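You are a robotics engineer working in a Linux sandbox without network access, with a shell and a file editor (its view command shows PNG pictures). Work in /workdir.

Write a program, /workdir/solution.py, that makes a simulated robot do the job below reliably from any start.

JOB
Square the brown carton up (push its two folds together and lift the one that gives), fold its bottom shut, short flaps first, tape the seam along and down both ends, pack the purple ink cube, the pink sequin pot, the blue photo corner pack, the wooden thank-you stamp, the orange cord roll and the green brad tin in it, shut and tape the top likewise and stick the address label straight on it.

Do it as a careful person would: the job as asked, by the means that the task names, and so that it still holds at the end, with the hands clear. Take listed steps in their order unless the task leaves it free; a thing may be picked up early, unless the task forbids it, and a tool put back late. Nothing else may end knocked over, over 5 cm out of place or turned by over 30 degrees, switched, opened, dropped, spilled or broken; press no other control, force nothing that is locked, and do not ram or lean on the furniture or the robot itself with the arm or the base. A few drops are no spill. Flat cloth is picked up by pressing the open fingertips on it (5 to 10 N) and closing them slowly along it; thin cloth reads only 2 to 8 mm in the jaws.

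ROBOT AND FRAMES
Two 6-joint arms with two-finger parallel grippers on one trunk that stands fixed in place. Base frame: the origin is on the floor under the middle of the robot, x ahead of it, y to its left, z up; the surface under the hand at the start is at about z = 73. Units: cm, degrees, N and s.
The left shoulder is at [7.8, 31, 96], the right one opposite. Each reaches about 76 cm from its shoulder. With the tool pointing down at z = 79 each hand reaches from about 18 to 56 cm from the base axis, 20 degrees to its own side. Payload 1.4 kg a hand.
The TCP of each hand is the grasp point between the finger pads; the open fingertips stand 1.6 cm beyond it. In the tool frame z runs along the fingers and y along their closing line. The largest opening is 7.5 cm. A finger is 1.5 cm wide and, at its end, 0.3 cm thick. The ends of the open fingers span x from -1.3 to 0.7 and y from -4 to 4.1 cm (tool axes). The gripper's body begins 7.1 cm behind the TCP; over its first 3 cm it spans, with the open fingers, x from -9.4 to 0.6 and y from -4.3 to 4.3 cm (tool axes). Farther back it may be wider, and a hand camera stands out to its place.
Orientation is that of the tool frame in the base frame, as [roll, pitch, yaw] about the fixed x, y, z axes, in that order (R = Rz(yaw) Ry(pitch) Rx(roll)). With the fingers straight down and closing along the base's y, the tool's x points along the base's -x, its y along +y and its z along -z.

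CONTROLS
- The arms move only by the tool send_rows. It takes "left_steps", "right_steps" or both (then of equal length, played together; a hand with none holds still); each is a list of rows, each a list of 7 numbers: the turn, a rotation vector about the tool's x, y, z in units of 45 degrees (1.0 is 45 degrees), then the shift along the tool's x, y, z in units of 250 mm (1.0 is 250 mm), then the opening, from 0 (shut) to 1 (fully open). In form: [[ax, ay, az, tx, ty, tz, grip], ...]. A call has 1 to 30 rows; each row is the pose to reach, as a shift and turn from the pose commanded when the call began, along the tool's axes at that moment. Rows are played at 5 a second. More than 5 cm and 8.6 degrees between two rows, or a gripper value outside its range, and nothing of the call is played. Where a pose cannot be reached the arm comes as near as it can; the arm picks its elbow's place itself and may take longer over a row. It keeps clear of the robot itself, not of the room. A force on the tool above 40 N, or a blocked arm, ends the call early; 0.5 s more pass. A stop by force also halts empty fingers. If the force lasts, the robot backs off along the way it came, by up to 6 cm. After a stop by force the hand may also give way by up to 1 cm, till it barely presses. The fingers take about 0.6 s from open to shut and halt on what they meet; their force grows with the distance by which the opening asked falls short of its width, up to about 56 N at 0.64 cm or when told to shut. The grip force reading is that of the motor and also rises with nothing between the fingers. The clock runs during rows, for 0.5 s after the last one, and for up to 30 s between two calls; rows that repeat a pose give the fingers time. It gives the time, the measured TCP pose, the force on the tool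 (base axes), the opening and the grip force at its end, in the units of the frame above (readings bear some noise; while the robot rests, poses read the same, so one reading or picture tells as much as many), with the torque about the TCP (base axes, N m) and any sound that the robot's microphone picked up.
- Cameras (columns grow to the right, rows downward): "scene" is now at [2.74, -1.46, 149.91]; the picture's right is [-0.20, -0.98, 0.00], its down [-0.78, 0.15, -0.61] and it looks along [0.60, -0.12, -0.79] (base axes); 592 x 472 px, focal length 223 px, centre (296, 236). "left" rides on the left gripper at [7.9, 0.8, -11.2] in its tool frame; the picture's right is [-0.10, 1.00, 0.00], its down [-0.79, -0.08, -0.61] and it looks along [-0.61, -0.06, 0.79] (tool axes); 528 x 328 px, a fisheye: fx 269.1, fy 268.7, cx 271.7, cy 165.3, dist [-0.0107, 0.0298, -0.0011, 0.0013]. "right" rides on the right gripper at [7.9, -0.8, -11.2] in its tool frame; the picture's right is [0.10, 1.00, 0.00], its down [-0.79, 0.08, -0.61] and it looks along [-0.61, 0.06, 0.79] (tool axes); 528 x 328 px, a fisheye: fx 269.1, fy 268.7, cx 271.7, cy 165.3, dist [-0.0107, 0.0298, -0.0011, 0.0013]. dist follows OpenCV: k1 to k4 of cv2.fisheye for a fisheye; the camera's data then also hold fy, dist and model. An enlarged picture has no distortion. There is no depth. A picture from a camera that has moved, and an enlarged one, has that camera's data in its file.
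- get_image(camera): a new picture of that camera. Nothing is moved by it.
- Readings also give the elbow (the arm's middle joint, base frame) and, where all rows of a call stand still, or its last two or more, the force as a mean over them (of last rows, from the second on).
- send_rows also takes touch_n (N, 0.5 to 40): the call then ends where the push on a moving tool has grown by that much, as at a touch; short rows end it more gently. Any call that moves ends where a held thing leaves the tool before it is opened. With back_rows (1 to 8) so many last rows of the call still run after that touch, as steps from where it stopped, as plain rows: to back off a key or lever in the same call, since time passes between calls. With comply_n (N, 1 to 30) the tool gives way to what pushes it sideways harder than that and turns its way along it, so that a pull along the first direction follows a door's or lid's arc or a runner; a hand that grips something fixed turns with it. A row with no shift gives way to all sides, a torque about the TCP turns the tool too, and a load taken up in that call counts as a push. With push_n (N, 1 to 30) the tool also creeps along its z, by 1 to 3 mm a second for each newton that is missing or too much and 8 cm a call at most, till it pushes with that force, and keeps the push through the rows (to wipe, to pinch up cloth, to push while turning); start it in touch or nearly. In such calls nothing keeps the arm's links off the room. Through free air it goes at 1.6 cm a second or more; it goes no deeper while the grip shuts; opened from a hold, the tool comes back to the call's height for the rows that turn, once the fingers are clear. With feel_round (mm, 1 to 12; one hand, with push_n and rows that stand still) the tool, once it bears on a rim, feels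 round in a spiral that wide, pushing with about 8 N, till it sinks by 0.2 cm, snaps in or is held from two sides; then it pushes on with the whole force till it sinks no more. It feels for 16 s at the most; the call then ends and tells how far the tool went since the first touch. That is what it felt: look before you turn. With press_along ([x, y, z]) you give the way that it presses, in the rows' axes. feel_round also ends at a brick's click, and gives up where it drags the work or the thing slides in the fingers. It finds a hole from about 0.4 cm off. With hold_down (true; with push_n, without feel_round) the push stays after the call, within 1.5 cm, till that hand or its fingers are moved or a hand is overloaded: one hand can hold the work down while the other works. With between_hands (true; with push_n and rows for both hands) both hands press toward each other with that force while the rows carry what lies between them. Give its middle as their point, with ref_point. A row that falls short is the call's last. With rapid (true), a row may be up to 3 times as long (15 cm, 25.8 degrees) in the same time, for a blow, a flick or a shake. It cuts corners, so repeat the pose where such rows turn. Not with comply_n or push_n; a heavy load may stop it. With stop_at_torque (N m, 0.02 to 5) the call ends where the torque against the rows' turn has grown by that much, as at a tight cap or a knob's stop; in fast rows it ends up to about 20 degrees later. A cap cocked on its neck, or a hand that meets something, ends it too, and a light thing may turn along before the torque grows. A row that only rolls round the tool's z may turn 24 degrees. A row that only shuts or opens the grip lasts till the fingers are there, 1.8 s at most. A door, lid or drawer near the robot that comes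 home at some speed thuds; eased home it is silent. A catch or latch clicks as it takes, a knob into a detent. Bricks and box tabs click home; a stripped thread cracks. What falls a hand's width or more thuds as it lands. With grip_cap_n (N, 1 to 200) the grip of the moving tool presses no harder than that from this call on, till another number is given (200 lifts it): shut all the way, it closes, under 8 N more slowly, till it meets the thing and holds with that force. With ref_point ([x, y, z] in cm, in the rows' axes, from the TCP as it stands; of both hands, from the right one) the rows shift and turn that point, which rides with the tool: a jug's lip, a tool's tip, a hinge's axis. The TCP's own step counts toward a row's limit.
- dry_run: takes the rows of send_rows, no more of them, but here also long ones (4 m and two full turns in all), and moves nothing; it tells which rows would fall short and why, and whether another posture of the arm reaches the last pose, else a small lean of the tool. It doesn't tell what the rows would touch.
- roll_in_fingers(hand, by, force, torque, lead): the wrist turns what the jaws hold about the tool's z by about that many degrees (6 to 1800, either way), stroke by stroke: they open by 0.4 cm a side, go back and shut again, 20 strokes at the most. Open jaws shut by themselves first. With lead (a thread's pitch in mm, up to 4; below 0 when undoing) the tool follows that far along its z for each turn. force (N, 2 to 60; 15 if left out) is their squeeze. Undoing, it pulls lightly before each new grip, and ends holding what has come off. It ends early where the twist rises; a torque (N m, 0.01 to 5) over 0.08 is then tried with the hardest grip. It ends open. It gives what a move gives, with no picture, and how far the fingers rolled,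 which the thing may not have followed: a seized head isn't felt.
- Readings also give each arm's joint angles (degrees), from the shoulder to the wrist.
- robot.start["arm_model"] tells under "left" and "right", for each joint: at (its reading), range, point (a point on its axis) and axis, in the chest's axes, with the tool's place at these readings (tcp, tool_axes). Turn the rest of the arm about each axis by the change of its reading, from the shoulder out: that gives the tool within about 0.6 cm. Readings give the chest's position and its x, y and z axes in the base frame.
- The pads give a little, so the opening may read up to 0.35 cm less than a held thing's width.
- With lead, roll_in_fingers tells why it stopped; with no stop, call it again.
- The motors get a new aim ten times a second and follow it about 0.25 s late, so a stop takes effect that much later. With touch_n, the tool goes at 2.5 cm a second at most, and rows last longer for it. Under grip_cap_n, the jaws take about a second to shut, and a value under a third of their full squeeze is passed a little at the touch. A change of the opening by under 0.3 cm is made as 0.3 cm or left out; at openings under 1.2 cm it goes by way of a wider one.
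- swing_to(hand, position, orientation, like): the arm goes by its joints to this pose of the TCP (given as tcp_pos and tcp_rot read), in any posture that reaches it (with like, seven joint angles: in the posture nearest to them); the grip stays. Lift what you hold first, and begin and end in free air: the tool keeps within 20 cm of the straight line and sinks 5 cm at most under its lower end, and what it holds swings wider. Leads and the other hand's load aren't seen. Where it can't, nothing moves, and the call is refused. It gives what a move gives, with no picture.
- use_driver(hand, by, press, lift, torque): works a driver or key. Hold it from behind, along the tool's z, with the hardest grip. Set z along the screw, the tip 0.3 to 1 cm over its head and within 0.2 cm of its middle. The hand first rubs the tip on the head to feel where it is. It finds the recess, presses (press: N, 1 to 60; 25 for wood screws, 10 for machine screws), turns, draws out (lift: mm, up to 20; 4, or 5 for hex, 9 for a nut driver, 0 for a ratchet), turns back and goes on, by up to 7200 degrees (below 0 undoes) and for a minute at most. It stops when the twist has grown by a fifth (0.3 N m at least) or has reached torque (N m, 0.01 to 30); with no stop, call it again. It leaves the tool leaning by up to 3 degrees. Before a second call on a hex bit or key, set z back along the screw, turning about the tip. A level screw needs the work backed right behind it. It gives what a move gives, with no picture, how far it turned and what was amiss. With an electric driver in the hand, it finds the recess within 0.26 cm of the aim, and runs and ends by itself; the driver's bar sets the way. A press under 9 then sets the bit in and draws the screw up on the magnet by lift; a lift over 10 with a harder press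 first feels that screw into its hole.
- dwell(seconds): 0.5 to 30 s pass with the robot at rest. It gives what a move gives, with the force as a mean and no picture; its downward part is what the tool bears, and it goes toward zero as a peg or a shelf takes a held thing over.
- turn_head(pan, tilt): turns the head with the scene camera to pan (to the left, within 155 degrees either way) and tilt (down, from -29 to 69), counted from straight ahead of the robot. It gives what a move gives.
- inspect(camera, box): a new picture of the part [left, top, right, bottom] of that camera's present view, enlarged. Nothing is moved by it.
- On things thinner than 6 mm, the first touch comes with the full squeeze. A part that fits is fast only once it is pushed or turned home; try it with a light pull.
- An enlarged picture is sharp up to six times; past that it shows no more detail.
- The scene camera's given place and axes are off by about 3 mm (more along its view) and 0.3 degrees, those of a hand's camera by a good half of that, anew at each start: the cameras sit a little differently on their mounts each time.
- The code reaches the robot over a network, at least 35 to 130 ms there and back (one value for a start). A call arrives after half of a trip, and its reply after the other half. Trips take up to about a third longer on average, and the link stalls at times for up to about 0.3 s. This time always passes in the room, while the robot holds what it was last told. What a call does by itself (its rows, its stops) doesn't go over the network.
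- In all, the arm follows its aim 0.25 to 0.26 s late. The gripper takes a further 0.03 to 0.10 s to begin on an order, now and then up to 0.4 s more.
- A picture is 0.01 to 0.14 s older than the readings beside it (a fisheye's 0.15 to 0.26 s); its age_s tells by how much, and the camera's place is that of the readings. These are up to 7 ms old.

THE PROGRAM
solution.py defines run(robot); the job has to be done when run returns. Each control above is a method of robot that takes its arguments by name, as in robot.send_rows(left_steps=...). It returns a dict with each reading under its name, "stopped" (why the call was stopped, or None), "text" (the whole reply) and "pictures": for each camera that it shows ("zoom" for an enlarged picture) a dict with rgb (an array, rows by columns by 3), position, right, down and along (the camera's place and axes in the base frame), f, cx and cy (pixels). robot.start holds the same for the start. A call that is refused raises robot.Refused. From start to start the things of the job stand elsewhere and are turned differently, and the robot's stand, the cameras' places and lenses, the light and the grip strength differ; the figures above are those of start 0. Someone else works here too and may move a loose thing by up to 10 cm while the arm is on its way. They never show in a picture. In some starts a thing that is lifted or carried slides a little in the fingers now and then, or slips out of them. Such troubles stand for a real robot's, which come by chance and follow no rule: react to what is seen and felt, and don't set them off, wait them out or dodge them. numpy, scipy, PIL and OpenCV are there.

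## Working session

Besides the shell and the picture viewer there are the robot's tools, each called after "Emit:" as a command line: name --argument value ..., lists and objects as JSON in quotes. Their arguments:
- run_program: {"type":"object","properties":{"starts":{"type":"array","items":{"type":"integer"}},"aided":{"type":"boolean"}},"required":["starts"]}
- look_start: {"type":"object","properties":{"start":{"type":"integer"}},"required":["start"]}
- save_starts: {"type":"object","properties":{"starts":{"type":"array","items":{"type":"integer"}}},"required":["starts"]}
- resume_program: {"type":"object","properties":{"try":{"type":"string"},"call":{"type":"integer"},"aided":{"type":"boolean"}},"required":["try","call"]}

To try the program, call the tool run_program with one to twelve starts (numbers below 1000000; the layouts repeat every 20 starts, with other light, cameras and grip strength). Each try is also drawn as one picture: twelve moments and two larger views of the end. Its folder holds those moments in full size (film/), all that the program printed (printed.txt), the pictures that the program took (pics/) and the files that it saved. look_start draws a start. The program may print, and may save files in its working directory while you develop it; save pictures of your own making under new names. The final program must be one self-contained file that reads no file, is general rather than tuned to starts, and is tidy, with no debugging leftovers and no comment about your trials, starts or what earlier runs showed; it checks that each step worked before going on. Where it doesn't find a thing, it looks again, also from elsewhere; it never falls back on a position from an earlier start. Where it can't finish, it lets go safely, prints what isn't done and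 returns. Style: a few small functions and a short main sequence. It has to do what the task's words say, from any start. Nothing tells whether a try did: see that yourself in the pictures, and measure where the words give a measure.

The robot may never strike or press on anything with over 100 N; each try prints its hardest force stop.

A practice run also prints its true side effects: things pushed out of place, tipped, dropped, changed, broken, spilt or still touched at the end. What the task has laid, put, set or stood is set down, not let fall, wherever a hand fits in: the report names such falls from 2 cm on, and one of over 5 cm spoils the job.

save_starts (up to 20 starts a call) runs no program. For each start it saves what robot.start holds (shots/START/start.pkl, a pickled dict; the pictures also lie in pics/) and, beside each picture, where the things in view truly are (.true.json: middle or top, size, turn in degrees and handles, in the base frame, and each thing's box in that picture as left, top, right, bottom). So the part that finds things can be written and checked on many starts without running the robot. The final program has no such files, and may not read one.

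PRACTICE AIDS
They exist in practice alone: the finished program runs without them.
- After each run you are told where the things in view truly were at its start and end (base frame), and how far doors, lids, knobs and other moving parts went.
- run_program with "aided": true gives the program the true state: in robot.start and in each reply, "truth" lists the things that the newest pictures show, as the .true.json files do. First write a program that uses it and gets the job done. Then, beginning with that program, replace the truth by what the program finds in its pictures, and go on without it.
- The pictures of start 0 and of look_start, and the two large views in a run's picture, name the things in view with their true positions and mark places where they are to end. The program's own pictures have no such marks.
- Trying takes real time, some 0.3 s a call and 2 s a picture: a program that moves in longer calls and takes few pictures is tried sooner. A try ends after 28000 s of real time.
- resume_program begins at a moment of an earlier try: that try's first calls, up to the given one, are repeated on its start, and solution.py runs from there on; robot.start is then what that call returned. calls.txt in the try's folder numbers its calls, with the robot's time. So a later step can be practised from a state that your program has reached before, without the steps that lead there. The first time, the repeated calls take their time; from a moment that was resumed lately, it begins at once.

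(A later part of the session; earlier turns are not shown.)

```bash
cd /workdir; ls; cat base.py; cat dev.py
```

```text
base.py
col.py
dev.py
e1.py
e2.py
e3.py
e4.py
e5.py
g.py
g2.py
kin.py
lib0.py
mk.sh
mont.py
pics
runs
shots
solution.py
start0
top.py
import numpy as np, json
import cv2
from scipy.spatial.transform import Rotation as Rot
np.set_printoptions(precision=2, suppress=True, linewidth=160)
def Rm(rpy): return Rot.from_euler('xyz', rpy, degrees=True).as_matrix()
def rpy(R): return Rot.from_matrix(R).as_euler('xyz', degrees=True)
def unit(v): v=np.asarray(v,float); return v/np.linalg.norm(v)
def rot(axis,deg): return Rot.from_rotvec(unit(axis)*np.radians(deg)).as_matrix()
def frame(z, x):
    z=unit(z); x=np.asarray(x,float); x=unit(x-z*(x@z)); return np.column_stack([x,np.cross(z,x),z])
LIM=np.array([[-148,173],[-88,118],[2,175],[-88,88],[2,178],[-118,118]],float)
def fk(hand,q,full=False):
    s=1 if hand=='right' else -1
    pts=[(6,-30*s,96),(8,-30*s,96),(8,-30*s,122.4),(32.5,-30*s,128.4),(39.9,-30*s,128.4),(43.43,-30*s,128.4)]
    axs=[(0,0,s),(0,1,0),(0,1,0),(0,1,0),(0,0,-s),(s,0,0)]
    q0=[0,0,90,0,90,0]
    R=np.eye(3); t=np.zeros(3); P=[]; A=[]
    for p,a,qq,z in zip(pts,axs,q,q0):
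        p=np.array(p,float); P.append(R@p+t); A.append(R@np.array(a,float))
        Ri=rot(a,qq-z); t=R@(p-Ri@p)+t; R=R@Ri
    out=R@np.array([56.53,-30*s,124.0])+t, R@np.array([[0,0,1],[0,1,0],[-1,0,0.]])
    return out+(np.array(P),np.array(A)) if full else out
def ik(hand,p,R):
    """Joint angles (elbow up) and the margin to the nearest limit in degrees (negative: out of reach)."""
    s=1 if hand=='right' else -1
    w=np.asarray(p,float)+R@np.array([-4.4,0,-16.63])-np.array([6,-30*s,96])
    a1=np.arctan2(w[1],w[0])
    Rl=rot((0,0,1),-np.degrees(a1))@R
    z=Rl[:,2]
    b=np.arcsin(np.clip(z[1],-1,1))
    pit=np.arctan2(-z[2],z[0])
    R5=rot((0,1,0),np.degrees(pit))@rot((0,0,1),np.degrees(b))
    M=R5.T@Rl@np.array([[0,0,1],[0,1,0],[-1,0,0.]]).T
    roll=np.degrees(np.arctan2(M[2,1],M[1,1]))
    r=np.hypot(w[0],w[1])-2-7.4*np.cos(pit); h=w[2]+7.4*np.sin(pit)
    L1,L2=26.4,np.hypot(24.5,6); d=np.hypot(r,h)
    c=(d*d+L1*L1-L2*L2)/(2*d*L1)
    if abs(c)>1: return None,-99
    el=np.arctan2(h,r)+np.arccos(c)
    q2=90-np.degrees(el)
    f=np.arctan2(h-L1*np.sin(el),r-L1*np.cos(el))
    q3=90+np.degrees(np.arctan2(6,24.5)-f)-q2
    q4=np.degrees(pit)-q2-(q3-90)
    q4=(q4+180)%360-180
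    q=np.array([s*np.degrees(a1),q2,q3,q4,90-s*np.degrees(b),s*roll])
    return q,min((q-LIM[:,0]).min(),(LIM[:,1]-q).min())
class Bot:
    def __init__(s,robot):
        s.r=robot; s.last=robot.start; s.cmd={}; s.grip={}; s.n=0; s.log=[]
        for h in ('left','right'):
            s.cmd[h]=s.pose(h); s.grip[h]=min(1,s.last[h+'_opening']/7.5)
    def pose(s,h): return np.array(s.last[h+'_tcp_pos']), Rm(s.last[h+'_tcp_rot'])
    def call(s,name,**k):
        r=getattr(s.r,name)(**k); s.n+=1
        if 'left_tcp_pos' in r: s.last=r
        return r
    def swing(s,h,p,R):
        q,m=ik(h,p,R)
        k={} if q is None else dict(like=[float(x) for x in (q[0],q[1],0,*q[2:])])
        r=s.call('swing_to',hand=h,position=[float(x) for x in p],orientation=[float(x) for x in rpy(R)],**k)
        s.cmd[h]=(np.array(p,float),R); return r
    def rows(s,paths,**k):
        n=max(len(v) for v in paths.values())
        for h,path in paths.items():
            m=[ik(h,p,R) for p,R,g in path]; j=int(np.argmin([x[1] for x in m]))
            if m[j][1]<1: print(f'[{s.n}] REACH',h,j,len(path),path[j][0],m[j])
        for i in range(0,n,30):
            a={}
            for h,path in paths.items():
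                path=list(path)+[path[-1]]*(n-len(path))
                p0,R0=s.cmd[h]
                a[h+'_steps']=[[*map(float,Rot.from_matrix(R0.T@R).as_rotvec(degrees=True)/45),*map(float,R0.T@(p-p0)/25),float(g)] for p,R,g in path[i:i+30]]
                e=path[i:i+30][-1]; s.cmd[h]=(np.array(e[0]),e[1]); s.grip[h]=e[2]
            r=s.call('send_rows',**a,**k)
            for h in paths:
                if not r['stopped']: s.log.append((h,s.cmd[h],r[h+'_joint angles'],r[h+'_contact_force'],r[h+'_torque']))
            if r['stopped']:
                print('STOPPED',r['stopped'])
                for h in paths: s.cmd[h]=s.pose(h)
                break
        return r
    def line(s,h,p=None,R=None,g=None,step=3,turn=7,start=None,n=1):
        p0,R0,g0=start or (*s.cmd[h],s.grip[h])
        p=p0 if p is None else np.array(p,float); R=R0 if R is None else R; g=g0 if g is None else g
        rv=Rot.from_matrix(R0.T@R).as_rotvec()
        n=int(max(n,np.ceil(np.linalg.norm(p-p0)/step),np.ceil(np.degrees(np.linalg.norm(rv))/turn)))
        return [(p0+(p-p0)*t,R0@Rot.from_rotvec(rv*t).as_matrix(),g) for t in np.arange(1,n+1)/n]
    def move(s,h,p=None,R=None,g=None,step=3,turn=7,n=1,**k):
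        return s.rows({h:s.line(h,p,R,g,step,turn,n=n)},**k)
    def show(s,tag='',*hands):
        L=s.last
        for h in (hands or ('left','right')):
            p,R=s.pose(h); pc,Rc=s.cmd[h]
            print(f'[{s.n}] {tag} t={L["time_s"]} {h[0]} p={p} err={p-pc} rerr={Rot.from_matrix(R@Rc.T).as_rotvec(degrees=True)} F={L[h+"_contact_force"]} T={L[h+"_torque"]} o={L[h+"_opening"]} gf={L[h+"_grip_force"]}')
    def pic(s,cam='scene'):
        return s.call('get_image',camera=cam)['pictures'][cam]
    def zoom(s,P,half,view,cam='scene'):
        u,v=project(view,P); H,W=view['rgb'].shape[:2]
        hw=half*W/H
        u=min(max(u,hw),W-hw); v=min(max(v,half),H-half)
        return s.call('inspect',camera=cam,box=[int(u-hw),int(v-half),int(u+hw),int(v+half)])['pictures']['zoom']
def project(c,P):
    d=np.asarray(P,float)-c['position']; x,y,z=d@c['right'],d@c['down'],d@c['along']
    if c.get('model')=='fisheye':
        r=np.hypot(x,y)+1e-9; t=np.arctan2(r,z); k=c['dist']
        t=t*(1+k[0]*t**2+k[1]*t**4+k[2]*t**6+k[3]*t**8)
        return np.stack([c['cx']+c['f']*t*x/r,c['cy']+c['fy']*t*y/r],-1)
    return np.stack([c['cx']+c['f']*x/z,c['cy']+c.get('fy',c['f'])*y/z],-1)
def ray(c,uv):
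    uv=np.asarray(uv,float); x=(uv[...,0]-c['cx'])/c['f']; y=(uv[...,1]-c['cy'])/c.get('fy',c['f']); z=np.ones_like(x)
    if c.get('model')=='fisheye':
        td=np.hypot(x,y)+1e-9; t=td.copy(); k=c['dist']
        for _ in range(8): t=td/(1+k[0]*t**2+k[1]*t**4+k[2]*t**6+k[3]*t**8)
        x,y,z=x/td*np.sin(t),y/td*np.sin(t),np.cos(t)
    d=x[...,None]*c['right']+y[...,None]*c['down']+z[...,None]*c['along']
    return d/np.linalg.norm(d,axis=-1,keepdims=True)
def onz(c,uv,z):
    d=ray(c,uv); return c['position']+d*((z-c['position'][2])/d[...,2])[...,None]
def loadpic(f):
    c=json.load(open(f[:-4]+'.json'))
    c={k:(np.array(v) if isinstance(v,list) else v) for k,v in c.items()}
    c['rgb']=cv2.imread(f)[...,::-1].copy(); return c
CAM={'left':np.array([7.9,.8,-11.2]),'right':np.array([7.9,-.8,-11.2])}
def aim(h,eye,target,up):
    """Tool pose that puts the hand camera at eye, looking at target; up = the picture's up."""
    s=1 if h=='right' else -1
    al=unit([-.61,.06*s,.79]); ri=unit([.10*s,1,0]); C=np.column_stack([ri,np.cross(al,ri),al])
    a=unit(np.array(target,float)-eye); d=-np.array(up,float); d=unit(d-a*(d@a))
    R=np.column_stack([np.cross(d,a),d,a])@C.T
    R=Rot.from_matrix(R).as_matrix()
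    return np.array(eye,float)-R@CAM[h],R

STIFF=np.array([80,80,80,10,10,10.])
def loaded(hand,p,R,force,at=(0,0,0)):
    """The pose to command so that the soft arm stays at (p,R) while its point `at` (tool axes) pushes with force."""
    q,m=ik(hand,p,R)
    if q is None: return p,R
    _,_,P,A=fk(hand,q,True)
    tau=np.cross(A,(p+R@np.array(at,float)-P)/100)@np.array(force,float)
    return fk(hand,np.clip(q+np.degrees(tau/STIFF),LIM[:,0]+.5,LIM[:,1]-.5))
from base import *
DOWN=Rm([180,0,180])
def truth(b,r=None):
    return {t['name']:t for t in ((r or b.last).get('truth') or [])}
def state(b,tag='',r=None):
    T=truth(b,r); s=[]
    for k,t in T.items():
        if 'carton' in k:
            n=''.join(w[0] for w in k.split()[2:]) or 'C'
            if n=='i': s.append(f"in{t['top']},{t['yaw']}")
            elif 'now' in t: s.append(f"{n}={t['now']:.0f}")
            else: s.append(f"C{t['centre']} yaw{t['yaw']} tilt{t['tilt']}")
        elif 'gun' in k or 'tape' in k: s.append(f"{k}{t.get('centre')} yaw{t.get('yaw')} tilt{t.get('tilt')}")
    print(f'[{b.n}]',tag,' '.join(s))
def snap(b,P,half=70,tag=''):
    if getattr(b,'view',None) is None: b.view=b.pic()
    z=b.zoom(P,half*b.view['f']/250,b.view); state(b,tag); return z
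TIP=np.array([-.3,0,1.6])
def natural(h,p,pitch,side=0,roll=0):
    """tool leaning forward by pitch in the arm's plane, sideways (to the left) by side, rolled about its z."""
    az=np.degrees(np.arctan2(p[1]-(30 if h=='left' else -30),p[0]-6))
    return rot((0,0,1),az)@rot((0,1,0),-pitch)@rot((1,0,0),side)@DOWN@rot((0,0,1),roll)
def carton_frame(b):
    t=truth(b)['brown carton inside']; C=rot((0,0,1),t['yaw']+90); O=np.array(t['top'])+C@[4.5,0,0]; O[2]=73
    return C,(lambda *p: O+C@np.array(p,float))
```

```bash
cd /workdir; cat col.py; cat e4.py; cat e5.py; ls runs
```

```text
from base import *
def ikv(hand,p,R):
    """Vectorised inverse kinematics: joint angles, margin to the limits (deg) and arm spheres."""
    s=1 if hand=='right' else -1
    base=np.array([6,-30*s,96.])
    W=p+R@np.array([-4.4,0,-16.63]); w=W-base
    a1=np.arctan2(w[...,1],w[...,0]); o=np.zeros_like(a1)
    er=np.stack([np.cos(a1),np.sin(a1),o],-1); et=np.stack([-np.sin(a1),np.cos(a1),o],-1); ez=np.array([0,0,1.])
    dot=lambda a,b:(a*b).sum(-1)
    z=R[...,2]
    b=np.arcsin(np.clip(dot(z,et),-1,1)); pit=np.arctan2(-z[...,2],dot(z,er))
    n5=np.sin(pit)[...,None]*er+np.cos(pit)[...,None]*ez
    roll=np.arctan2(dot(R[...,1],n5),-dot(R[...,0],n5))
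    r=np.hypot(w[...,0],w[...,1])-2-7.4*np.cos(pit); h=w[...,2]+7.4*np.sin(pit)
    L1,L2=26.4,25.224; d=np.hypot(r,h)
    el=np.arctan2(h,r)+np.arccos(np.clip((d*d+L1*L1-L2*L2)/(2*d*L1),-1,1))
    f=np.arctan2(h-L1*np.sin(el),r-L1*np.cos(el))
    q2=90-np.degrees(el); q3=103.76-np.degrees(f)-q2
    q=np.stack([s*np.degrees(a1),q2,q3,(np.degrees(pit)-q2-q3+270)%360-180,90-s*np.degrees(b),s*np.degrees(roll)],-1)
    m=np.minimum(np.minimum(q-LIM[:,0],LIM[:,1]-q).min(-1),(51.2-d)*10)
    S=base+2*er; J=S+r[...,None]*er+h[...,None]*ez; E=S+L1*(np.cos(el)[...,None]*er+np.sin(el)[...,None]*ez)
    E2=E+5*(np.cos(f+1.33)[...,None]*er+np.sin(f+1.33)[...,None]*ez)
    pts=np.stack([W,W+5.5*n5,J,(J+W+5*n5)/2,J*.75+E2*.25,(J+E2)/2,J*.25+E2*.75,(E+E2)/2,E*.7+S*.3,E*.35+S*.65],-2)
    return q,m,pts
ARM_R=np.array([3.3,4.2,4.5,4,4,4.2,4.5,6,4.5,4.5])
def hand_spheres(g):
    h=g*3.75; S=[(-4.4,0,-10,3.1),(-4.4,0,-13,3.1),(-8.2,0,-9.3,1.7),(8,0,-11.7,2),(4.5,0,-11.7,.7),(1,0,-11.7,.7)]
    S+=[(x,y,-7,1.3) for x in (-8.4,-4.4,-.6) for y in (-3.1,0,3.1)]
    for s in (1,-1):
        S+=[(x,s*(h+1.3),-5.8,1.3) for x in (-8.3,-4.4,-.7)]+[(-4.6,s*(h+.8),-3.6,.9),(-.4,s*(h+.9),-3.3,.9),(-2.6,s*(h+.5),-1.5,.6),(-.1,s*(h+.5),-1.5,.6)]
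    return np.array(S)
def body(hand,p,R,g):
    q,m,pts=ikv(hand,p,R); S=hand_spheres(g)
    return m,np.concatenate([p[...,None,:]+np.einsum('...ij,kj->...ki',R,S[:,:3]),pts],-2),np.concatenate([S[:,3],ARM_R])
def box(c,R,half): return (np.array(c,float),np.array(R),np.array(half,float))
def gap(pts,rad,b):
    d=np.abs((pts-b[0])@b[1])-b[2]
    return (np.linalg.norm(np.maximum(d,0),axis=-1)+np.minimum(d.max(-1),0)-rad).min(-1)
TABLE=box((50,0,63),np.eye(3),(100,100,10))
def gun_boxes(c,yaw):
    R=rot((0,0,1),yaw); o=np.array([c[0],c[1],73.])
    return [box(o+R@[3.7,.85,2.9],R@rot((0,0,1),a),(5.4,2.3,2.9)) for a in (0,45,90,135)]+[box(o+R@[-8.9,-1.7,2.9],R,(6.5,1.2,1.7)),box(o+R@[12,-2.5,2.8],R@rot((0,0,1),-55),(4.5,1.5,2.8))]
def world(T):
    O={'table':[TABLE]}
    if 'address label' in T:
        t=T['address label']; R=rot((0,0,1),t['yaw']+90); c=np.array(t['centre'])
        O['feeder']=[box(c+R@[2.6,0,-3.8],R,(5.9,6,3.8)),box(c,R,(5.7,3.8,.1))]
    O['items']=[box(T[k]['centre'],rot((0,0,1),T[k]['yaw']),np.array(T[k]['size'])/2) for k in T if k.split()[0] in ('purple','pink','blue','wooden','orange','green')]
    if 'teal tape gun' in T: O['gun']=gun_boxes(T['teal tape gun']['centre'],T['teal tape gun']['yaw'])
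    return O
def report(hand,path,O):
    p=np.array([x[0] for x in path]); R=np.array([x[1] for x in path]); m,pts,rad=body(hand,p,R,max(x[2] for x in path))
    return f'{hand} margin {m.min():.0f} '+' '.join(f'{k}:{min(gap(pts,rad,b).min() for b in v):.1f}' for k,v in O.items() if v)
def best(hand,tips,Rs,g,obst,cost=0,offset=(-.3,0,1.6),want=1.5):
    """tips (n,3); Rs (k,n or 1,3,3) candidates; returns the index of the best."""
    Rs=np.broadcast_to(Rs,(len(Rs),len(tips),3,3)); p=np.array(tips)-Rs@np.array(offset)
    m,pts,rad=body(hand,p,Rs,g); m=m.min(-1)
    c=np.min([gap(pts,rad,b).min(-1) for b in obst],0)
    sc=cost+np.maximum(0,12-m)*3+np.maximum(0,3-m)*100+np.maximum(0,want-c)*40+np.maximum(0,.3-c)*200
    i=int(np.argmin(sc)); return i,m[i],c[i]
def grid(hand,p,pitch=range(-20,81,10),side=range(-60,61,10),roll=range(-105,106,15)):
    az=np.degrees(np.arctan2(p[1]-(30 if hand=='left' else -30),p[0]-6))
    A=np.array([(a,b,c) for a in pitch for b in side for c in roll],float)
    return rot((0,0,1),az)@Rot.from_euler('YX',A[:,:2]*[-1,1],degrees=True).as_matrix()@Rm([180,0,180])@Rot.from_euler('z',A[:,2],degrees=True).as_matrix()
def angle(a,b): return np.degrees(np.arccos(np.clip((a*np.array(b)).sum(-1),-1,1)))
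def jpath(hand,a,b,g,speed=1.0):
    qa=ikv(hand,*a)[0]; qb=ikv(hand,*b)[0]
    t=np.linspace(0,1,25); P=[fk(hand,qa+(qb-qa)*s) for s in t]
    d=max(max(np.linalg.norm(P[i+1][0]-P[i][0])/4.2,np.degrees(Rot.from_matrix(P[i][1].T@P[i+1][1]).magnitude())/7.5) for i in range(24))*24
    n=int(np.ceil(d/speed))+1
    return [(*fk(hand,qa+(qb-qa)*s),g) for s in np.arange(1,n)/n]+[(b[0],b[1],g)]
def raised(hand,p,R,z):
    """the pose lifted to height z, leaning forward as far as the wrist needs."""
    p2=np.array([p[0],p[1],max(p[2],z)]); az=np.arctan2(p[1]-(30 if hand=='left' else -30),p[0]-6)
    ax=np.array([np.sin(az),-np.cos(az),0]); m0=min(4,ikv(hand,p,R)[1])
    for a in range(0,80,4):
        R2=rot(ax,a)@R
        if ikv(hand,p2,R2)[1]>=m0-.01: break
    return p2,R2
def route(b,hand,p,R,g,z,last=2.0):
    p=np.array(p,float); a=raised(hand,*b.cmd[hand],z); e=raised(hand,p,R,z)
    return b.line(hand,*a,step=4)+jpath(hand,a,e,g)+b.line(hand,p,R,g,step=last,start=(*e,g))
PARK={'right':fk('right',[-65,-20,110,70,90,0]),'left':fk('left',[-15,-35,125,80,90,0])}
from dev import *
from col import *
def drag(b,C,W,O2,yaw2):
    """slide the flat carton; hand presses on the back wall"""
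    grab=np.array([-1,-7.5,1.1]); C2=rot((0,0,1),yaw2)
    R=C@DOWN; p=W(*grab)-R@TIP
    b.rows({'right':route(b,'right',p+[0,0,1],R,1,85)})
    b.move('right',p-[0,0,.7],step=.6); b.show('press')
    R2=C2@DOWN
    b.move('right',O2+C2@grab-R2@TIP-[0,0,.7],R2,step=1,turn=3); b.show('drag'); state(b)
    b.move('right',b.cmd['right'][0]+[0,0,5])
def run(robot):
    b=Bot(robot)
    b.rows({h:jpath(h,b.cmd[h],PARK[h],1) for h in PARK})
    b.pic(); state(b); T=truth(b); T.update(truth(b,robot.start)); O=world(T)
    C,W=carton_frame(b)
    drag(b,C,W,np.array([36,-15,73.]),0); state(b)
    C,W=carton_frame(b)
    obst=O['feeder']+O['items']+O['gun']
    sq=box(W(0,0,8),C,(12.5,11,7))
    tl=W(-1,11.5,.2); Rs=grid('left',tl)
    i,m,c=best('left',[tl],Rs[:,None],0,obst+[TABLE,sq],angle(Rs[:,:,1],C@[0,.75,-.66])+angle(Rs[:,:,2],C@[0,-.66,-.75]),want=.8); RL=Rs[i]; print('L',m,c,RL[:,2],RL[:,1])
    tr=W(-1,-27,.2); Rs=grid('right',tr)
    i,m,c=best('right',[tr,W(-1,-11,14),W(-1,-6,13)],Rs[:,None],0,obst+[TABLE],angle(Rs[:,:,1],C@[0,.97,.26])+angle(Rs[:,:,2],C@[0,.26,-.97]),want=.8); RR=Rs[i]; print('R',m,c,RR[:,2],RR[:,1])
    tip=TIP
    pl=tl-RL@tip; pr=tr-RR@tip
    print(report('left',[(pl,RL,0)],O),report('right',[(pr,RR,0)],O))
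    b.rows({'left':route(b,'left',pl+[0,0,1],RL,0,90),'right':route(b,'right',pr+[0,0,1],RR,0,85)})
    for i in range(2):
        b.rows({'left':b.line('left',pl-[0,0,.3*i]),'right':b.line('right',pr-[0,0,.3*i])}); b.show('down')
    V=W(0,-7,5)
    snap(b,V,80)
    b.move('right',pr+[0,0,.1])
    b.move('right',pr+C@[0,2.2,.1],step=.5); b.show('push'); state(b)
    for a0,a1 in ((0,10),(10,30),(30,60),(60,90),(90,110)):
        path=[]
        for a in np.linspace(a0,a1,6)[1:]:
            path.append((W(-1,-10.4-14.4*np.cos(np.radians(a)),.3+14.0*np.sin(np.radians(a)))-RR@tip,RR,0))
        b.rows({'right':path}); b.show(f'a{a1}'); snap(b,V,80)
    b.move('right',b.cmd['right'][0]+[0,-12,3],step=1); snap(b,V,80)
    b.call('dwell',seconds=5); snap(b,V,80)
from dev import *
from col import *
import pickle
def run(robot):
    b=Bot(robot)
    try: go(b,robot)
    finally: pickle.dump(b.log,open('log.pkl','wb'))
def go(b,robot):
    b.rows({h:jpath(h,b.cmd[h],PARK[h],1) for h in PARK})
    b.pic(); state(b); T=truth(b); T.update(truth(b,robot.start)); O=world(T)
    C,W=carton_frame(b)
    obst=O['feeder']+O['items']+O['gun']
    sq=box(W(0,0,8),C,(12.5,11,7))
    tl=W(-1,11.7,.2); Rs=grid('left',tl)
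    i,m,c=best('left',[tl],Rs[:,None],0,obst+[TABLE,sq],angle(Rs[:,:,1],C@[0,.75,-.66])+angle(Rs[:,:,2],C@[0,-.66,-.75]),want=.8); RL=Rs[i]; print('L',m,c,RL[:,2],RL[:,1])
    RR=C@rot((1,0,0),14)@DOWN; tipR=np.array([-.3,-3.75,1.6])
    tr=W(-1,-27,.2)
    pl=tl-RL@TIP; pr=tr-RR@tipR
    print(report('left',[(pl,RL,0)],O),report('right',[(pr,RR,1)],O))
    b.rows({'left':route(b,'left',pl+[0,0,1],RL,0,90),'right':route(b,'right',pr+[0,0,1],RR,1,85)})
    b.rows({'left':b.line('left',pl-[0,0,.2]),'right':b.line('right',pr-[0,0,.1])}); b.show('down')
    V=W(0,-7,5)
    def at(a,F,dn=0):
        a=np.radians(a); fold=W(-1,-10.5-15*np.cos(a),.5+15*np.sin(a))
        d=unit(W(-1,11.5,.5)-fold)
        return (*loaded('right',fold+[0,0,-.8]-RR@tipR,RR,d*F+[0,0,-dn],tipR),1)
    b.move('right',*at(2,0),step=.5); b.show('touch'); state(b)
    b.rows({'right':[at(2,F) for F in (4,8,12)]}); b.show('push'); state(b)
    b.rows({'right':[at(a,F) for a,F in ((4,15),(6,17),(8,19))]}); b.show('push'); state(b)
    b.rows({'right':[at(a,F) for a,F in ((9,20),(10,22),(11,23))]}); b.show('push'); snap(b,V,80)
    b.rows({'right':[at(a,F) for a,F in ((15,20),(20,15),(25,10),(30,8),(38,6),(46,5))]}); b.show('push'); snap(b,V,80)
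    b.rows({'right':[at(a,4) for a in range(52,91,6)]}); b.show('push'); snap(b,V,80)
    b.rows({'right':[at(90,3,dn) for dn in (4,8)]}); b.show('press'); state(b)
    p,R=b.cmd['left']
    b.rows({'left':b.line('left',p+[0,2,14],step=4)}); b.rows({'left':jpath('left',b.cmd['left'],PARK['left'],0)}); b.show('gone'); snap(b,V,80)
002_start1
003_start10
004_start10
005_start16
006_start0
006_start1
006_start2
006_start3
006_start4
006_start5
006_start6
006_start7
006_start8
006_start9
007_start8
008_start8
009_start2
010_start1
011_start11
012_start1
013_start1
```

```bash
cd /workdir; ls runs/012_start1 runs/012_start1/pics runs/013_start1/pics; cat runs/012_start1/printed.txt; cat runs/013_start1/printed.txt; cat mont.py
```

```text
runs/012_start1:
calls.txt
film
film.png
pics
printed.txt
solution.py

runs/012_start1/pics:
000_left.json
000_left.png
000_right.json
000_right.png
000_scene.json
000_scene.png
002_scene.json
002_scene.png
012_scene.json
012_scene.png
013_zoom.json
013_zoom.png
017_zoom.json
017_zoom.png
020_zoom.json
020_zoom.png
022_zoom.json
022_zoom.png
024_zoom.json
024_zoom.png
026_zoom.json
026_zoom.png
029_zoom.json
029_zoom.png
032_zoom.json
032_zoom.png

runs/013_start1/pics:
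000_left.json
000_left.png
000_right.json
000_right.png
000_scene.json
000_scene.png
002_scene.json
002_scene.png
011_scene.json
011_scene.png
012_zoom.json
012_zoom.png
014_zoom.json
014_zoom.png
016_zoom.json
016_zoom.png
021_zoom.json
021_zoom.png
[2]  C[41.7, -12.7, 73.2] yaw-106.0 tilt0 in[37.4, -11.5, 80.8],-106.0 bbf=0 bw=178 teal tape gun[46.5, -50.6, 75.9] yaw3.0 tilt0
[4] press t=9.6 l p=[16.78 32.99 99.4 ] err=[-0.04  0.09  0.2 ] rerr=[ 0.31 -0.02 -0.05] F=[-0.5, 1.6, -0.2] T=[-0.02, -0.02, -0.02] o=7.5 gf=0.0
[4] press t=9.6 r p=[ 38.46 -19.39  75.7 ] err=[0.05 0.2  0.7 ] rerr=[ 0.62  0.34 -0.  ] F=[-0.6, -1.9, 14.9] T=[0.49, -0.09, 0.0] o=7.48 gf=0.1
[5] drag t=11.3 l p=[16.78 32.99 99.4 ] err=[-0.04  0.09  0.2 ] rerr=[ 0.31 -0.02 -0.05] F=[0.6, 0.7, 0.8] T=[0.0, 0.01, 0.01] o=7.5 gf=0.1
[5] drag t=11.3 r p=[ 36.59 -20.57  75.74] err=[1.89 1.93 0.74] rerr=[ 4.84 -3.97 -1.53] F=[3.1, 9.2, 23.3] T=[-0.78, -0.03, 0.06] o=7.41 gf=0.1
[5]  C[40.7, -13.1, 73.5] yaw-102.0 tilt2 in[36.3, -12.4, 81.2],-102.0 bw=178 bbf=0 fbf=0 lw=2 lbf=0 btf=0 ftf=0
[6]  C[40.5, -13.3, 73.2] yaw-102.0 tilt0 in[36.2, -12.4, 80.8],-102.0 bw=178 bbf=0 fbf=0 btf=0 lw=2 lbf=0 ftf=0
L 54.326080395650074 1.0835784543919955 [-0.11 -0.57 -0.81] [ 0.26  0.77 -0.58]
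R 35.88849825896821 2.5660799455043786 [ 0.06  0.16 -0.98] [0.32 0.93 0.17]
left margin 54 table:1.8 feeder:1.1 items:6.6 gun:41.3 right margin 58 table:2.6 feeder:45.3 items:50.3 gun:3.8
[8] down t=19.0 l p=[41.9  -0.88 74.68] err=[-0.   0.   0.2] rerr=[0.3  0.03 0.02] F=[0.2, 1.0, 2.2] T=[0.07, 0.03, 0.02] o=0.0 gf=36.3
[8] down t=19.0 r p=[ 33.51 -39.88  75.06] err=[-0.13 -0.18  0.28] rerr=[-0.22  0.29 -0.2 ] F=[-0.3, 0.4, 1.1] T=[-0.03, 0.03, -0.01] o=0.0 gf=40.0
[9] down t=19.8 l p=[41.77 -0.98 74.6 ] err=[-0.13 -0.1   0.42] rerr=[-0.39  0.54 -0.03] F=[-1.1, 1.6, 5.1] T=[0.08, -0.01, -0.02] o=0.0 gf=36.7
[9] down t=19.8 r p=[ 33.52 -39.79  74.71] err=[-0.12 -0.09  0.23] rerr=[-0.22  0.29 -0.1 ] F=[-1.1, -0.3, 1.7] T=[-0.01, 0.0, 0.03] o=0.0 gf=39.4
[11]  C[40.5, -13.3, 73.2] yaw-102.0 tilt0 in[36.2, -12.4, 80.8],-102.0 lw=2 lbf=0 bw=178 ltf=0 bbf=0 fbf=0 ftf=0
[13] push t=22.2 l p=[41.78 -0.98 74.62] err=[-0.12 -0.1   0.44] rerr=[-0.39  0.54 -0.03] F=[-1.3, 1.3, 4.7] T=[-0.01, -0.03, -0.01] o=0.0 gf=36.4
[13] push t=22.2 r p=[ 34.07 -38.01  74.78] err=[-0.02 -0.46 -0.1 ] rerr=[-1.2   0.51  0.71] F=[-0.2, -1.9, -0.4] T=[-0.02, 0.01, 0.03] o=0.0 gf=39.3
[13]  C[40.7, -12.6, 73.2] yaw-102.0 tilt0 in[36.4, -11.7, 80.9],-102.0 lw=2 lbf=0 bw=178 ltf=0 bbf=0 fbf=0 btf=0
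[14] a10 t=23.8 l p=[41.78 -0.99 74.62] err=[-0.12 -0.11  0.44] rerr=[-0.48  0.57 -0.03] F=[-1.4, 2.1, 5.2] T=[0.03, -0.02, 0.03] o=0.0 gf=36.5
[14] a10 t=23.8 r p=[ 34.16 -37.86  77.16] err=[ 0.02 -0.52 -0.15] rerr=[-1.8  -0.03  0.8 ] F=[-1.2, -2.8, -1.6] T=[-0.02, 0.0, 0.04] o=0.0 gf=39.7
[15]  C[40.8, -12.6, 73.9] yaw-102.0 tilt4 in[36.5, -11.3, 81.5],-102.0 lw=2 lbf=0 bw=178 ltf=0 bbf=0 fbf=0 btf=0
[16] a30 t=25.4 l p=[41.78 -0.97 74.62] err=[-0.12 -0.09  0.44] rerr=[-0.46  0.66  0.17] F=[-1.0, 3.2, 5.0] T=[-0.01, 0.04, 0.06] o=0.0 gf=36.5
[16] a30 t=25.4 r p=[ 34.28 -37.11  81.49] err=[-0.21 -1.45 -0.39] rerr=[-4.05  0.48  1.48] F=[-1.6, -6.5, 0.0] T=[-0.05, 0.01, 0.05] o=0.0 gf=38.9
[17]  C[40.9, -12.4, 75.2] yaw-102.0 tilt10 in[36.8, -10.2, 82.7],-102.0 lw=2 lbf=0 bw=178 ltf=0 bbf=0 fbf=0 btf=0
[18] a60 t=27.0 l p=[41.85 -0.72 74.6 ] err=[-0.05  0.16  0.42] rerr=[0.08 1.13 0.89] F=[1.7, 6.3, 7.8] T=[0.04, 0.08, 0.14] o=0.0 gf=36.3
[18] a60 t=27.0 r p=[ 33.94 -34.7   86.69] err=[-1.65 -4.19 -0.31] rerr=[-11.68   3.54   3.89] F=[-3.8, -15.7, 4.3] T=[-0.14, -0.01, 0.13] o=0.0 gf=38.8
[19]  C[41.0, -11.7, 76.7] yaw-104.0 tilt19 in[37.3, -8.3, 84.0],-104.0 lw=2 lbf=0 bw=178 ltf=0 bbf=0 fbf=0 btf=0
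[20] a90 t=28.7 l p=[41.88 -0.56 74.58] err=[-0.02  0.32  0.4 ] rerr=[0.3  1.18 0.9 ] F=[1.9, 6.4, 9.0] T=[0.04, 0.07, 0.07] o=0.0 gf=37.2
[20] a90 t=28.7 r p=[ 36.41 -24.2   88.88] err=[-0.68 -0.73  0.  ] rerr=[-2.28  1.08  0.61] F=[-2.2, -2.1, 0.3] T=[-0.05, 0.05, 0.04] o=0.0 gf=39.6
[21]  C[40.9, -12.2, 73.3] yaw-104.0 tilt1 in[36.5, -11.3, 81.0],-104.0 lw=86 lbf=0 bw=94 ltf=0 bbf=-0 fbf=0 btf=-0
[22] a110 t=30.3 l p=[41.88 -0.56 74.58] err=[-0.02  0.32  0.4 ] rerr=[0.35 1.37 1.2 ] F=[2.2, 5.9, 7.3] T=[-0.35, 0.25, 0.14] o=0.0 gf=36.4
[22] a110 t=30.3 r p=[ 36.95 -19.93  87.86] err=[-1.16 -1.28 -0.17] rerr=[-3.48  2.52  1.05] F=[-3.8, -5.8, -0.2] T=[-0.05, 0.05, 0.0] o=0.0 gf=39.5
[23]  C[40.1, -13.4, 73.5] yaw-106.0 tilt2 in[35.7, -12.3, 81.2],-106.0 lw=110 rw=110 lbf=0 rbf=0 rtf=0 ltf=4 bw=70
[25]  C[41.6, -12.4, 73.2] yaw-100.0 tilt0 in[37.2, -11.6, 80.8],-100.0 lw=47 lbf=0 bw=133 rw=47 ltf=1 bbf=-0 btf=-0
[27]  C[41.6, -12.4, 73.2] yaw-100.0 tilt0 in[37.2, -11.6, 80.8],-100.0 lw=47 lbf=0 bw=133 ltf=1 bbf=-0 btf=-0 fbf=0
[2]  C[41.7, -12.7, 73.2] yaw-106.0 tilt0 in[37.4, -11.5, 80.8],-106.0 bbf=0 bw=178 teal tape gun[46.5, -50.6, 75.9] yaw3.0 tilt0
L 54.50156557637152 0.4846704954942076 [-0.09 -0.57 -0.81] [ 0.47  0.7  -0.54]
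left margin 55 table:1.8 feeder:1.0 items:5.3 gun:41.1 right margin 55 table:2.5 feeder:39.0 items:44.0 gun:4.8
[4] down t=10.1 l p=[43.62 -0.15 74.67] err=[-0.25  0.02  0.43] rerr=[0.14 0.32 0.16] F=[-0.2, 1.8, 6.3] T=[0.06, 0.05, 0.0] o=0.0 gf=36.9
[4] down t=10.1 r p=[ 33.84 -35.41  75.59] err=[-0.09 -0.2   0.03] rerr=[-0.12 -0.07 -0.1 ] F=[0.3, 0.6, 0.2] T=[-0.03, 0.03, -0.01] o=7.5 gf=0.0
[5] touch t=11.4 l p=[43.62 -0.15 74.68] err=[-0.25  0.02  0.44] rerr=[0.05 0.37 0.14] F=[0.7, 1.6, 5.6] T=[0.06, 0.05, 0.0] o=0.0 gf=36.9
[5] touch t=11.4 r p=[ 34.25 -33.89  75.59] err=[-0.1  -0.13 -0.09] rerr=[-0.1   0.03  0.2 ] F=[1.9, -0.4, -0.7] T=[0.02, 0.01, 0.01] o=7.5 gf=0.1
[5]  C[41.7, -12.7, 73.2] yaw-106.0 tilt0 in[37.4, -11.5, 80.8],-106.0 bw=178 lw=2 bbf=0 lbf=0 btf=0 ltf=0 fbf=0
[6] push t=12.6 l p=[43.74  0.19 74.67] err=[-0.13  0.36  0.43] rerr=[0.44 0.73 0.78] F=[0.5, 7.0, 8.6] T=[0.04, 0.06, 0.07] o=0.0 gf=36.7
[6] push t=12.6 r p=[ 34.54 -32.21  76.03] err=[-0.83 -3.21 -1.02] rerr=[-9.65  2.04  1.5 ] F=[-5.2, -12.5, -0.1] T=[-0.26, 0.09, -0.08] o=7.5 gf=0.1
[6]  C[42.1, -11.3, 73.2] yaw-106.0 tilt0 in[37.8, -10.0, 80.9],-106.0 bw=178 lw=2 bbf=0 lbf=0 btf=0 ltf=0 fbf=0
[7] push t=13.8 l p=[43.92  0.72 74.62] err=[0.05 0.89 0.38] rerr=[1.41 0.71 1.16] F=[3.2, 10.8, 12.9] T=[-0.03, 0.04, 0.1] o=0.0 gf=36.5
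[7] push t=13.8 r p=[ 34.08 -31.09  77.51] err=[-1.72 -4.83 -2.18] rerr=[-15.93   3.42   2.7 ] F=[-5.4, -17.8, -1.1] T=[-0.51, 0.13, -0.18] o=7.51 gf=1.0
[7]  C[42.1, -10.6, 73.6] yaw-108.0 tilt2 in[38.0, -8.9, 81.3],-108.0 bw=178 lw=2 bbf=0 lbf=0 ltf=0 btf=0 fbf=0
[8] push t=14.9 l p=[44.02  1.01 74.62] err=[0.15 1.18 0.38] rerr=[2.25 0.18 0.86] F=[2.8, 11.7, 15.0] T=[0.16, -0.11, -0.03] o=0.0 gf=36.5
[8] push t=14.9 r p=[ 33.72 -30.37  78.46] err=[-2.28 -5.64 -2.7 ] rerr=[-19.52   4.82   3.19] F=[-8.7, -25.3, 0.5] T=[-0.69, 0.16, -0.24] o=7.51 gf=1.1
[10]  C[42.1, -10.2, 73.9] yaw-108.0 tilt4 in[38.0, -8.3, 81.5],-108.0 bw=178 lw=2 lbf=0 bbf=0 ltf=0 btf=0 fbf=0
[11] push t=16.8 l p=[44.02  1.   74.62] err=[0.15 1.17 0.38] rerr=[2.29 0.05 0.88] F=[3.7, 10.4, 12.9] T=[0.12, 0.06, 0.03] o=0.0 gf=36.8
[11] push t=16.8 r p=[ 35.26 -29.73  85.52] err=[-0.97 -2.2  -0.7 ] rerr=[-6.92  2.14  1.17] F=[-3.0, -9.0, 1.1] T=[-0.23, 0.0, -0.06] o=7.5 gf=0.3
[12]  C[42.5, -10.0, 76.1] yaw-106.0 tilt16 in[38.9, -6.7, 83.5],-106.0 lw=2 bw=178 lbf=0 bbf=0 ltf=0 btf=0 fbf=0
[13] push t=18.8 l p=[44.03  1.03 74.61] err=[0.16 1.2  0.37] rerr=[2.43 0.1  1.  ] F=[3.0, 9.5, 12.3] T=[0.22, 0.19, -0.07] o=0.0 gf=36.1
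[13] push t=18.8 r p=[ 33.54 -25.83  90.14] err=[-5.43 -7.31 -0.03] rerr=[-21.44  11.31   3.57] F=[-9.3, -23.8, 9.6] T=[-0.62, 0.01, -0.3] o=7.51 gf=0.3
[14]  C[42.0, -9.2, 78.0] yaw-111.0 tilt26 in[39.0, -4.5, 84.9],-111.0 lw=2 bw=178 lbf=0 bbf=0 ltf=0 btf=0 fbf=0
[15] press t=19.8 l p=[44.04  1.03 74.6 ] err=[0.17 1.2  0.36] rerr=[2.43 0.1  1.  ] F=[3.3, 11.7, 13.1] T=[0.09, 0.16, 0.08] o=0.0 gf=35.8
[15] press t=19.8 r p=[ 33.06 -25.78  89.1 ] err=[-5.57 -7.03  0.56] rerr=[-19.97  11.72   4.22] F=[-7.5, -25.1, 16.8] T=[0.49, -0.25, -0.56] o=7.51 gf=0.4
[15]  C[41.7, -9.6, 76.6] yaw-111.0 tilt18 in[38.3, -5.8, 83.9],-111.0 lw=18 bw=162 rbf=-0 lbf=0 bbf=0 ltf=0 btf=0
[17] gone t=24.7 l p=[16.92 32.92 99.27] err=[0.1  0.02 0.07] rerr=[-0.48 -0.13  0.11] F=[0.9, 0.1, 1.3] T=[0.0, 0.03, -0.01] o=0.0 gf=36.7
[17] gone t=24.7 r p=[ 38.43 -18.96  88.65] err=[-0.2  -0.21  0.11] rerr=[-0.42 -0.19  0.41] F=[-0.9, -0.5, 0.7] T=[-0.03, 0.01, 0.04] o=7.5 gf=0.0
[18]  C[44.6, -3.3, 73.2] yaw-110.0 tilt0 in[40.5, -1.8, 80.8],-110.0 bw=165 bbf=0 btf=0 rbf=0 fbf=1 lw=15 ftf=1
import sys, numpy as np
from PIL import Image, ImageDraw
out=sys.argv[1]; cols=int(sys.argv[2]); sc=float(sys.argv[3]); fs=sys.argv[4:]
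ims=[Image.open(f).convert('RGB') for f in fs]
ims=[i.resize((int(i.width*sc),int(i.height*sc)),Image.LANCZOS) for i in ims]
w=max(i.width for i in ims); h=max(i.height for i in ims)
rows=(len(ims)+cols-1)//cols
M=Image.new('RGB',(w*cols,h*rows))
for k,i in enumerate(ims):
    ImageDraw.Draw(i).text((3,3),fs[k].split('/')[-1][:-4],fill=(0,255,0))
    M.paste(i,(k%cols*w,k//cols*h))
M.save(out)
```

View /workdir/start0/pics/000_scene.png

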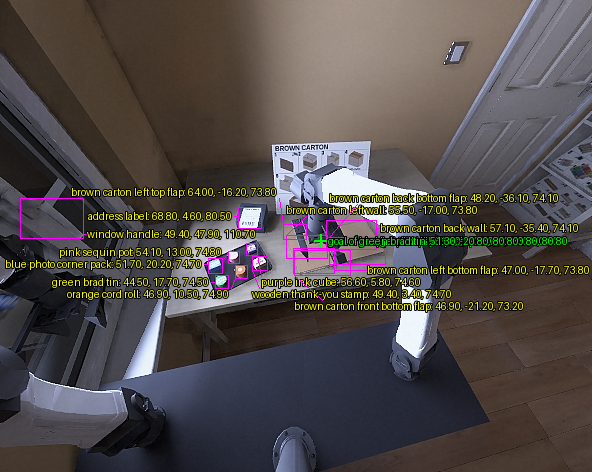

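```bash
cd /workdir; python mont.py pics/m.png 3 0.9 runs/012_start1/pics/0{13,17,20,22,24,26}_zoom.png; python mont.py pics/m2.png 2 1 runs/013_start1/pics/0{12,14,16,21}_zoom.png
```

```text
(no output)
```

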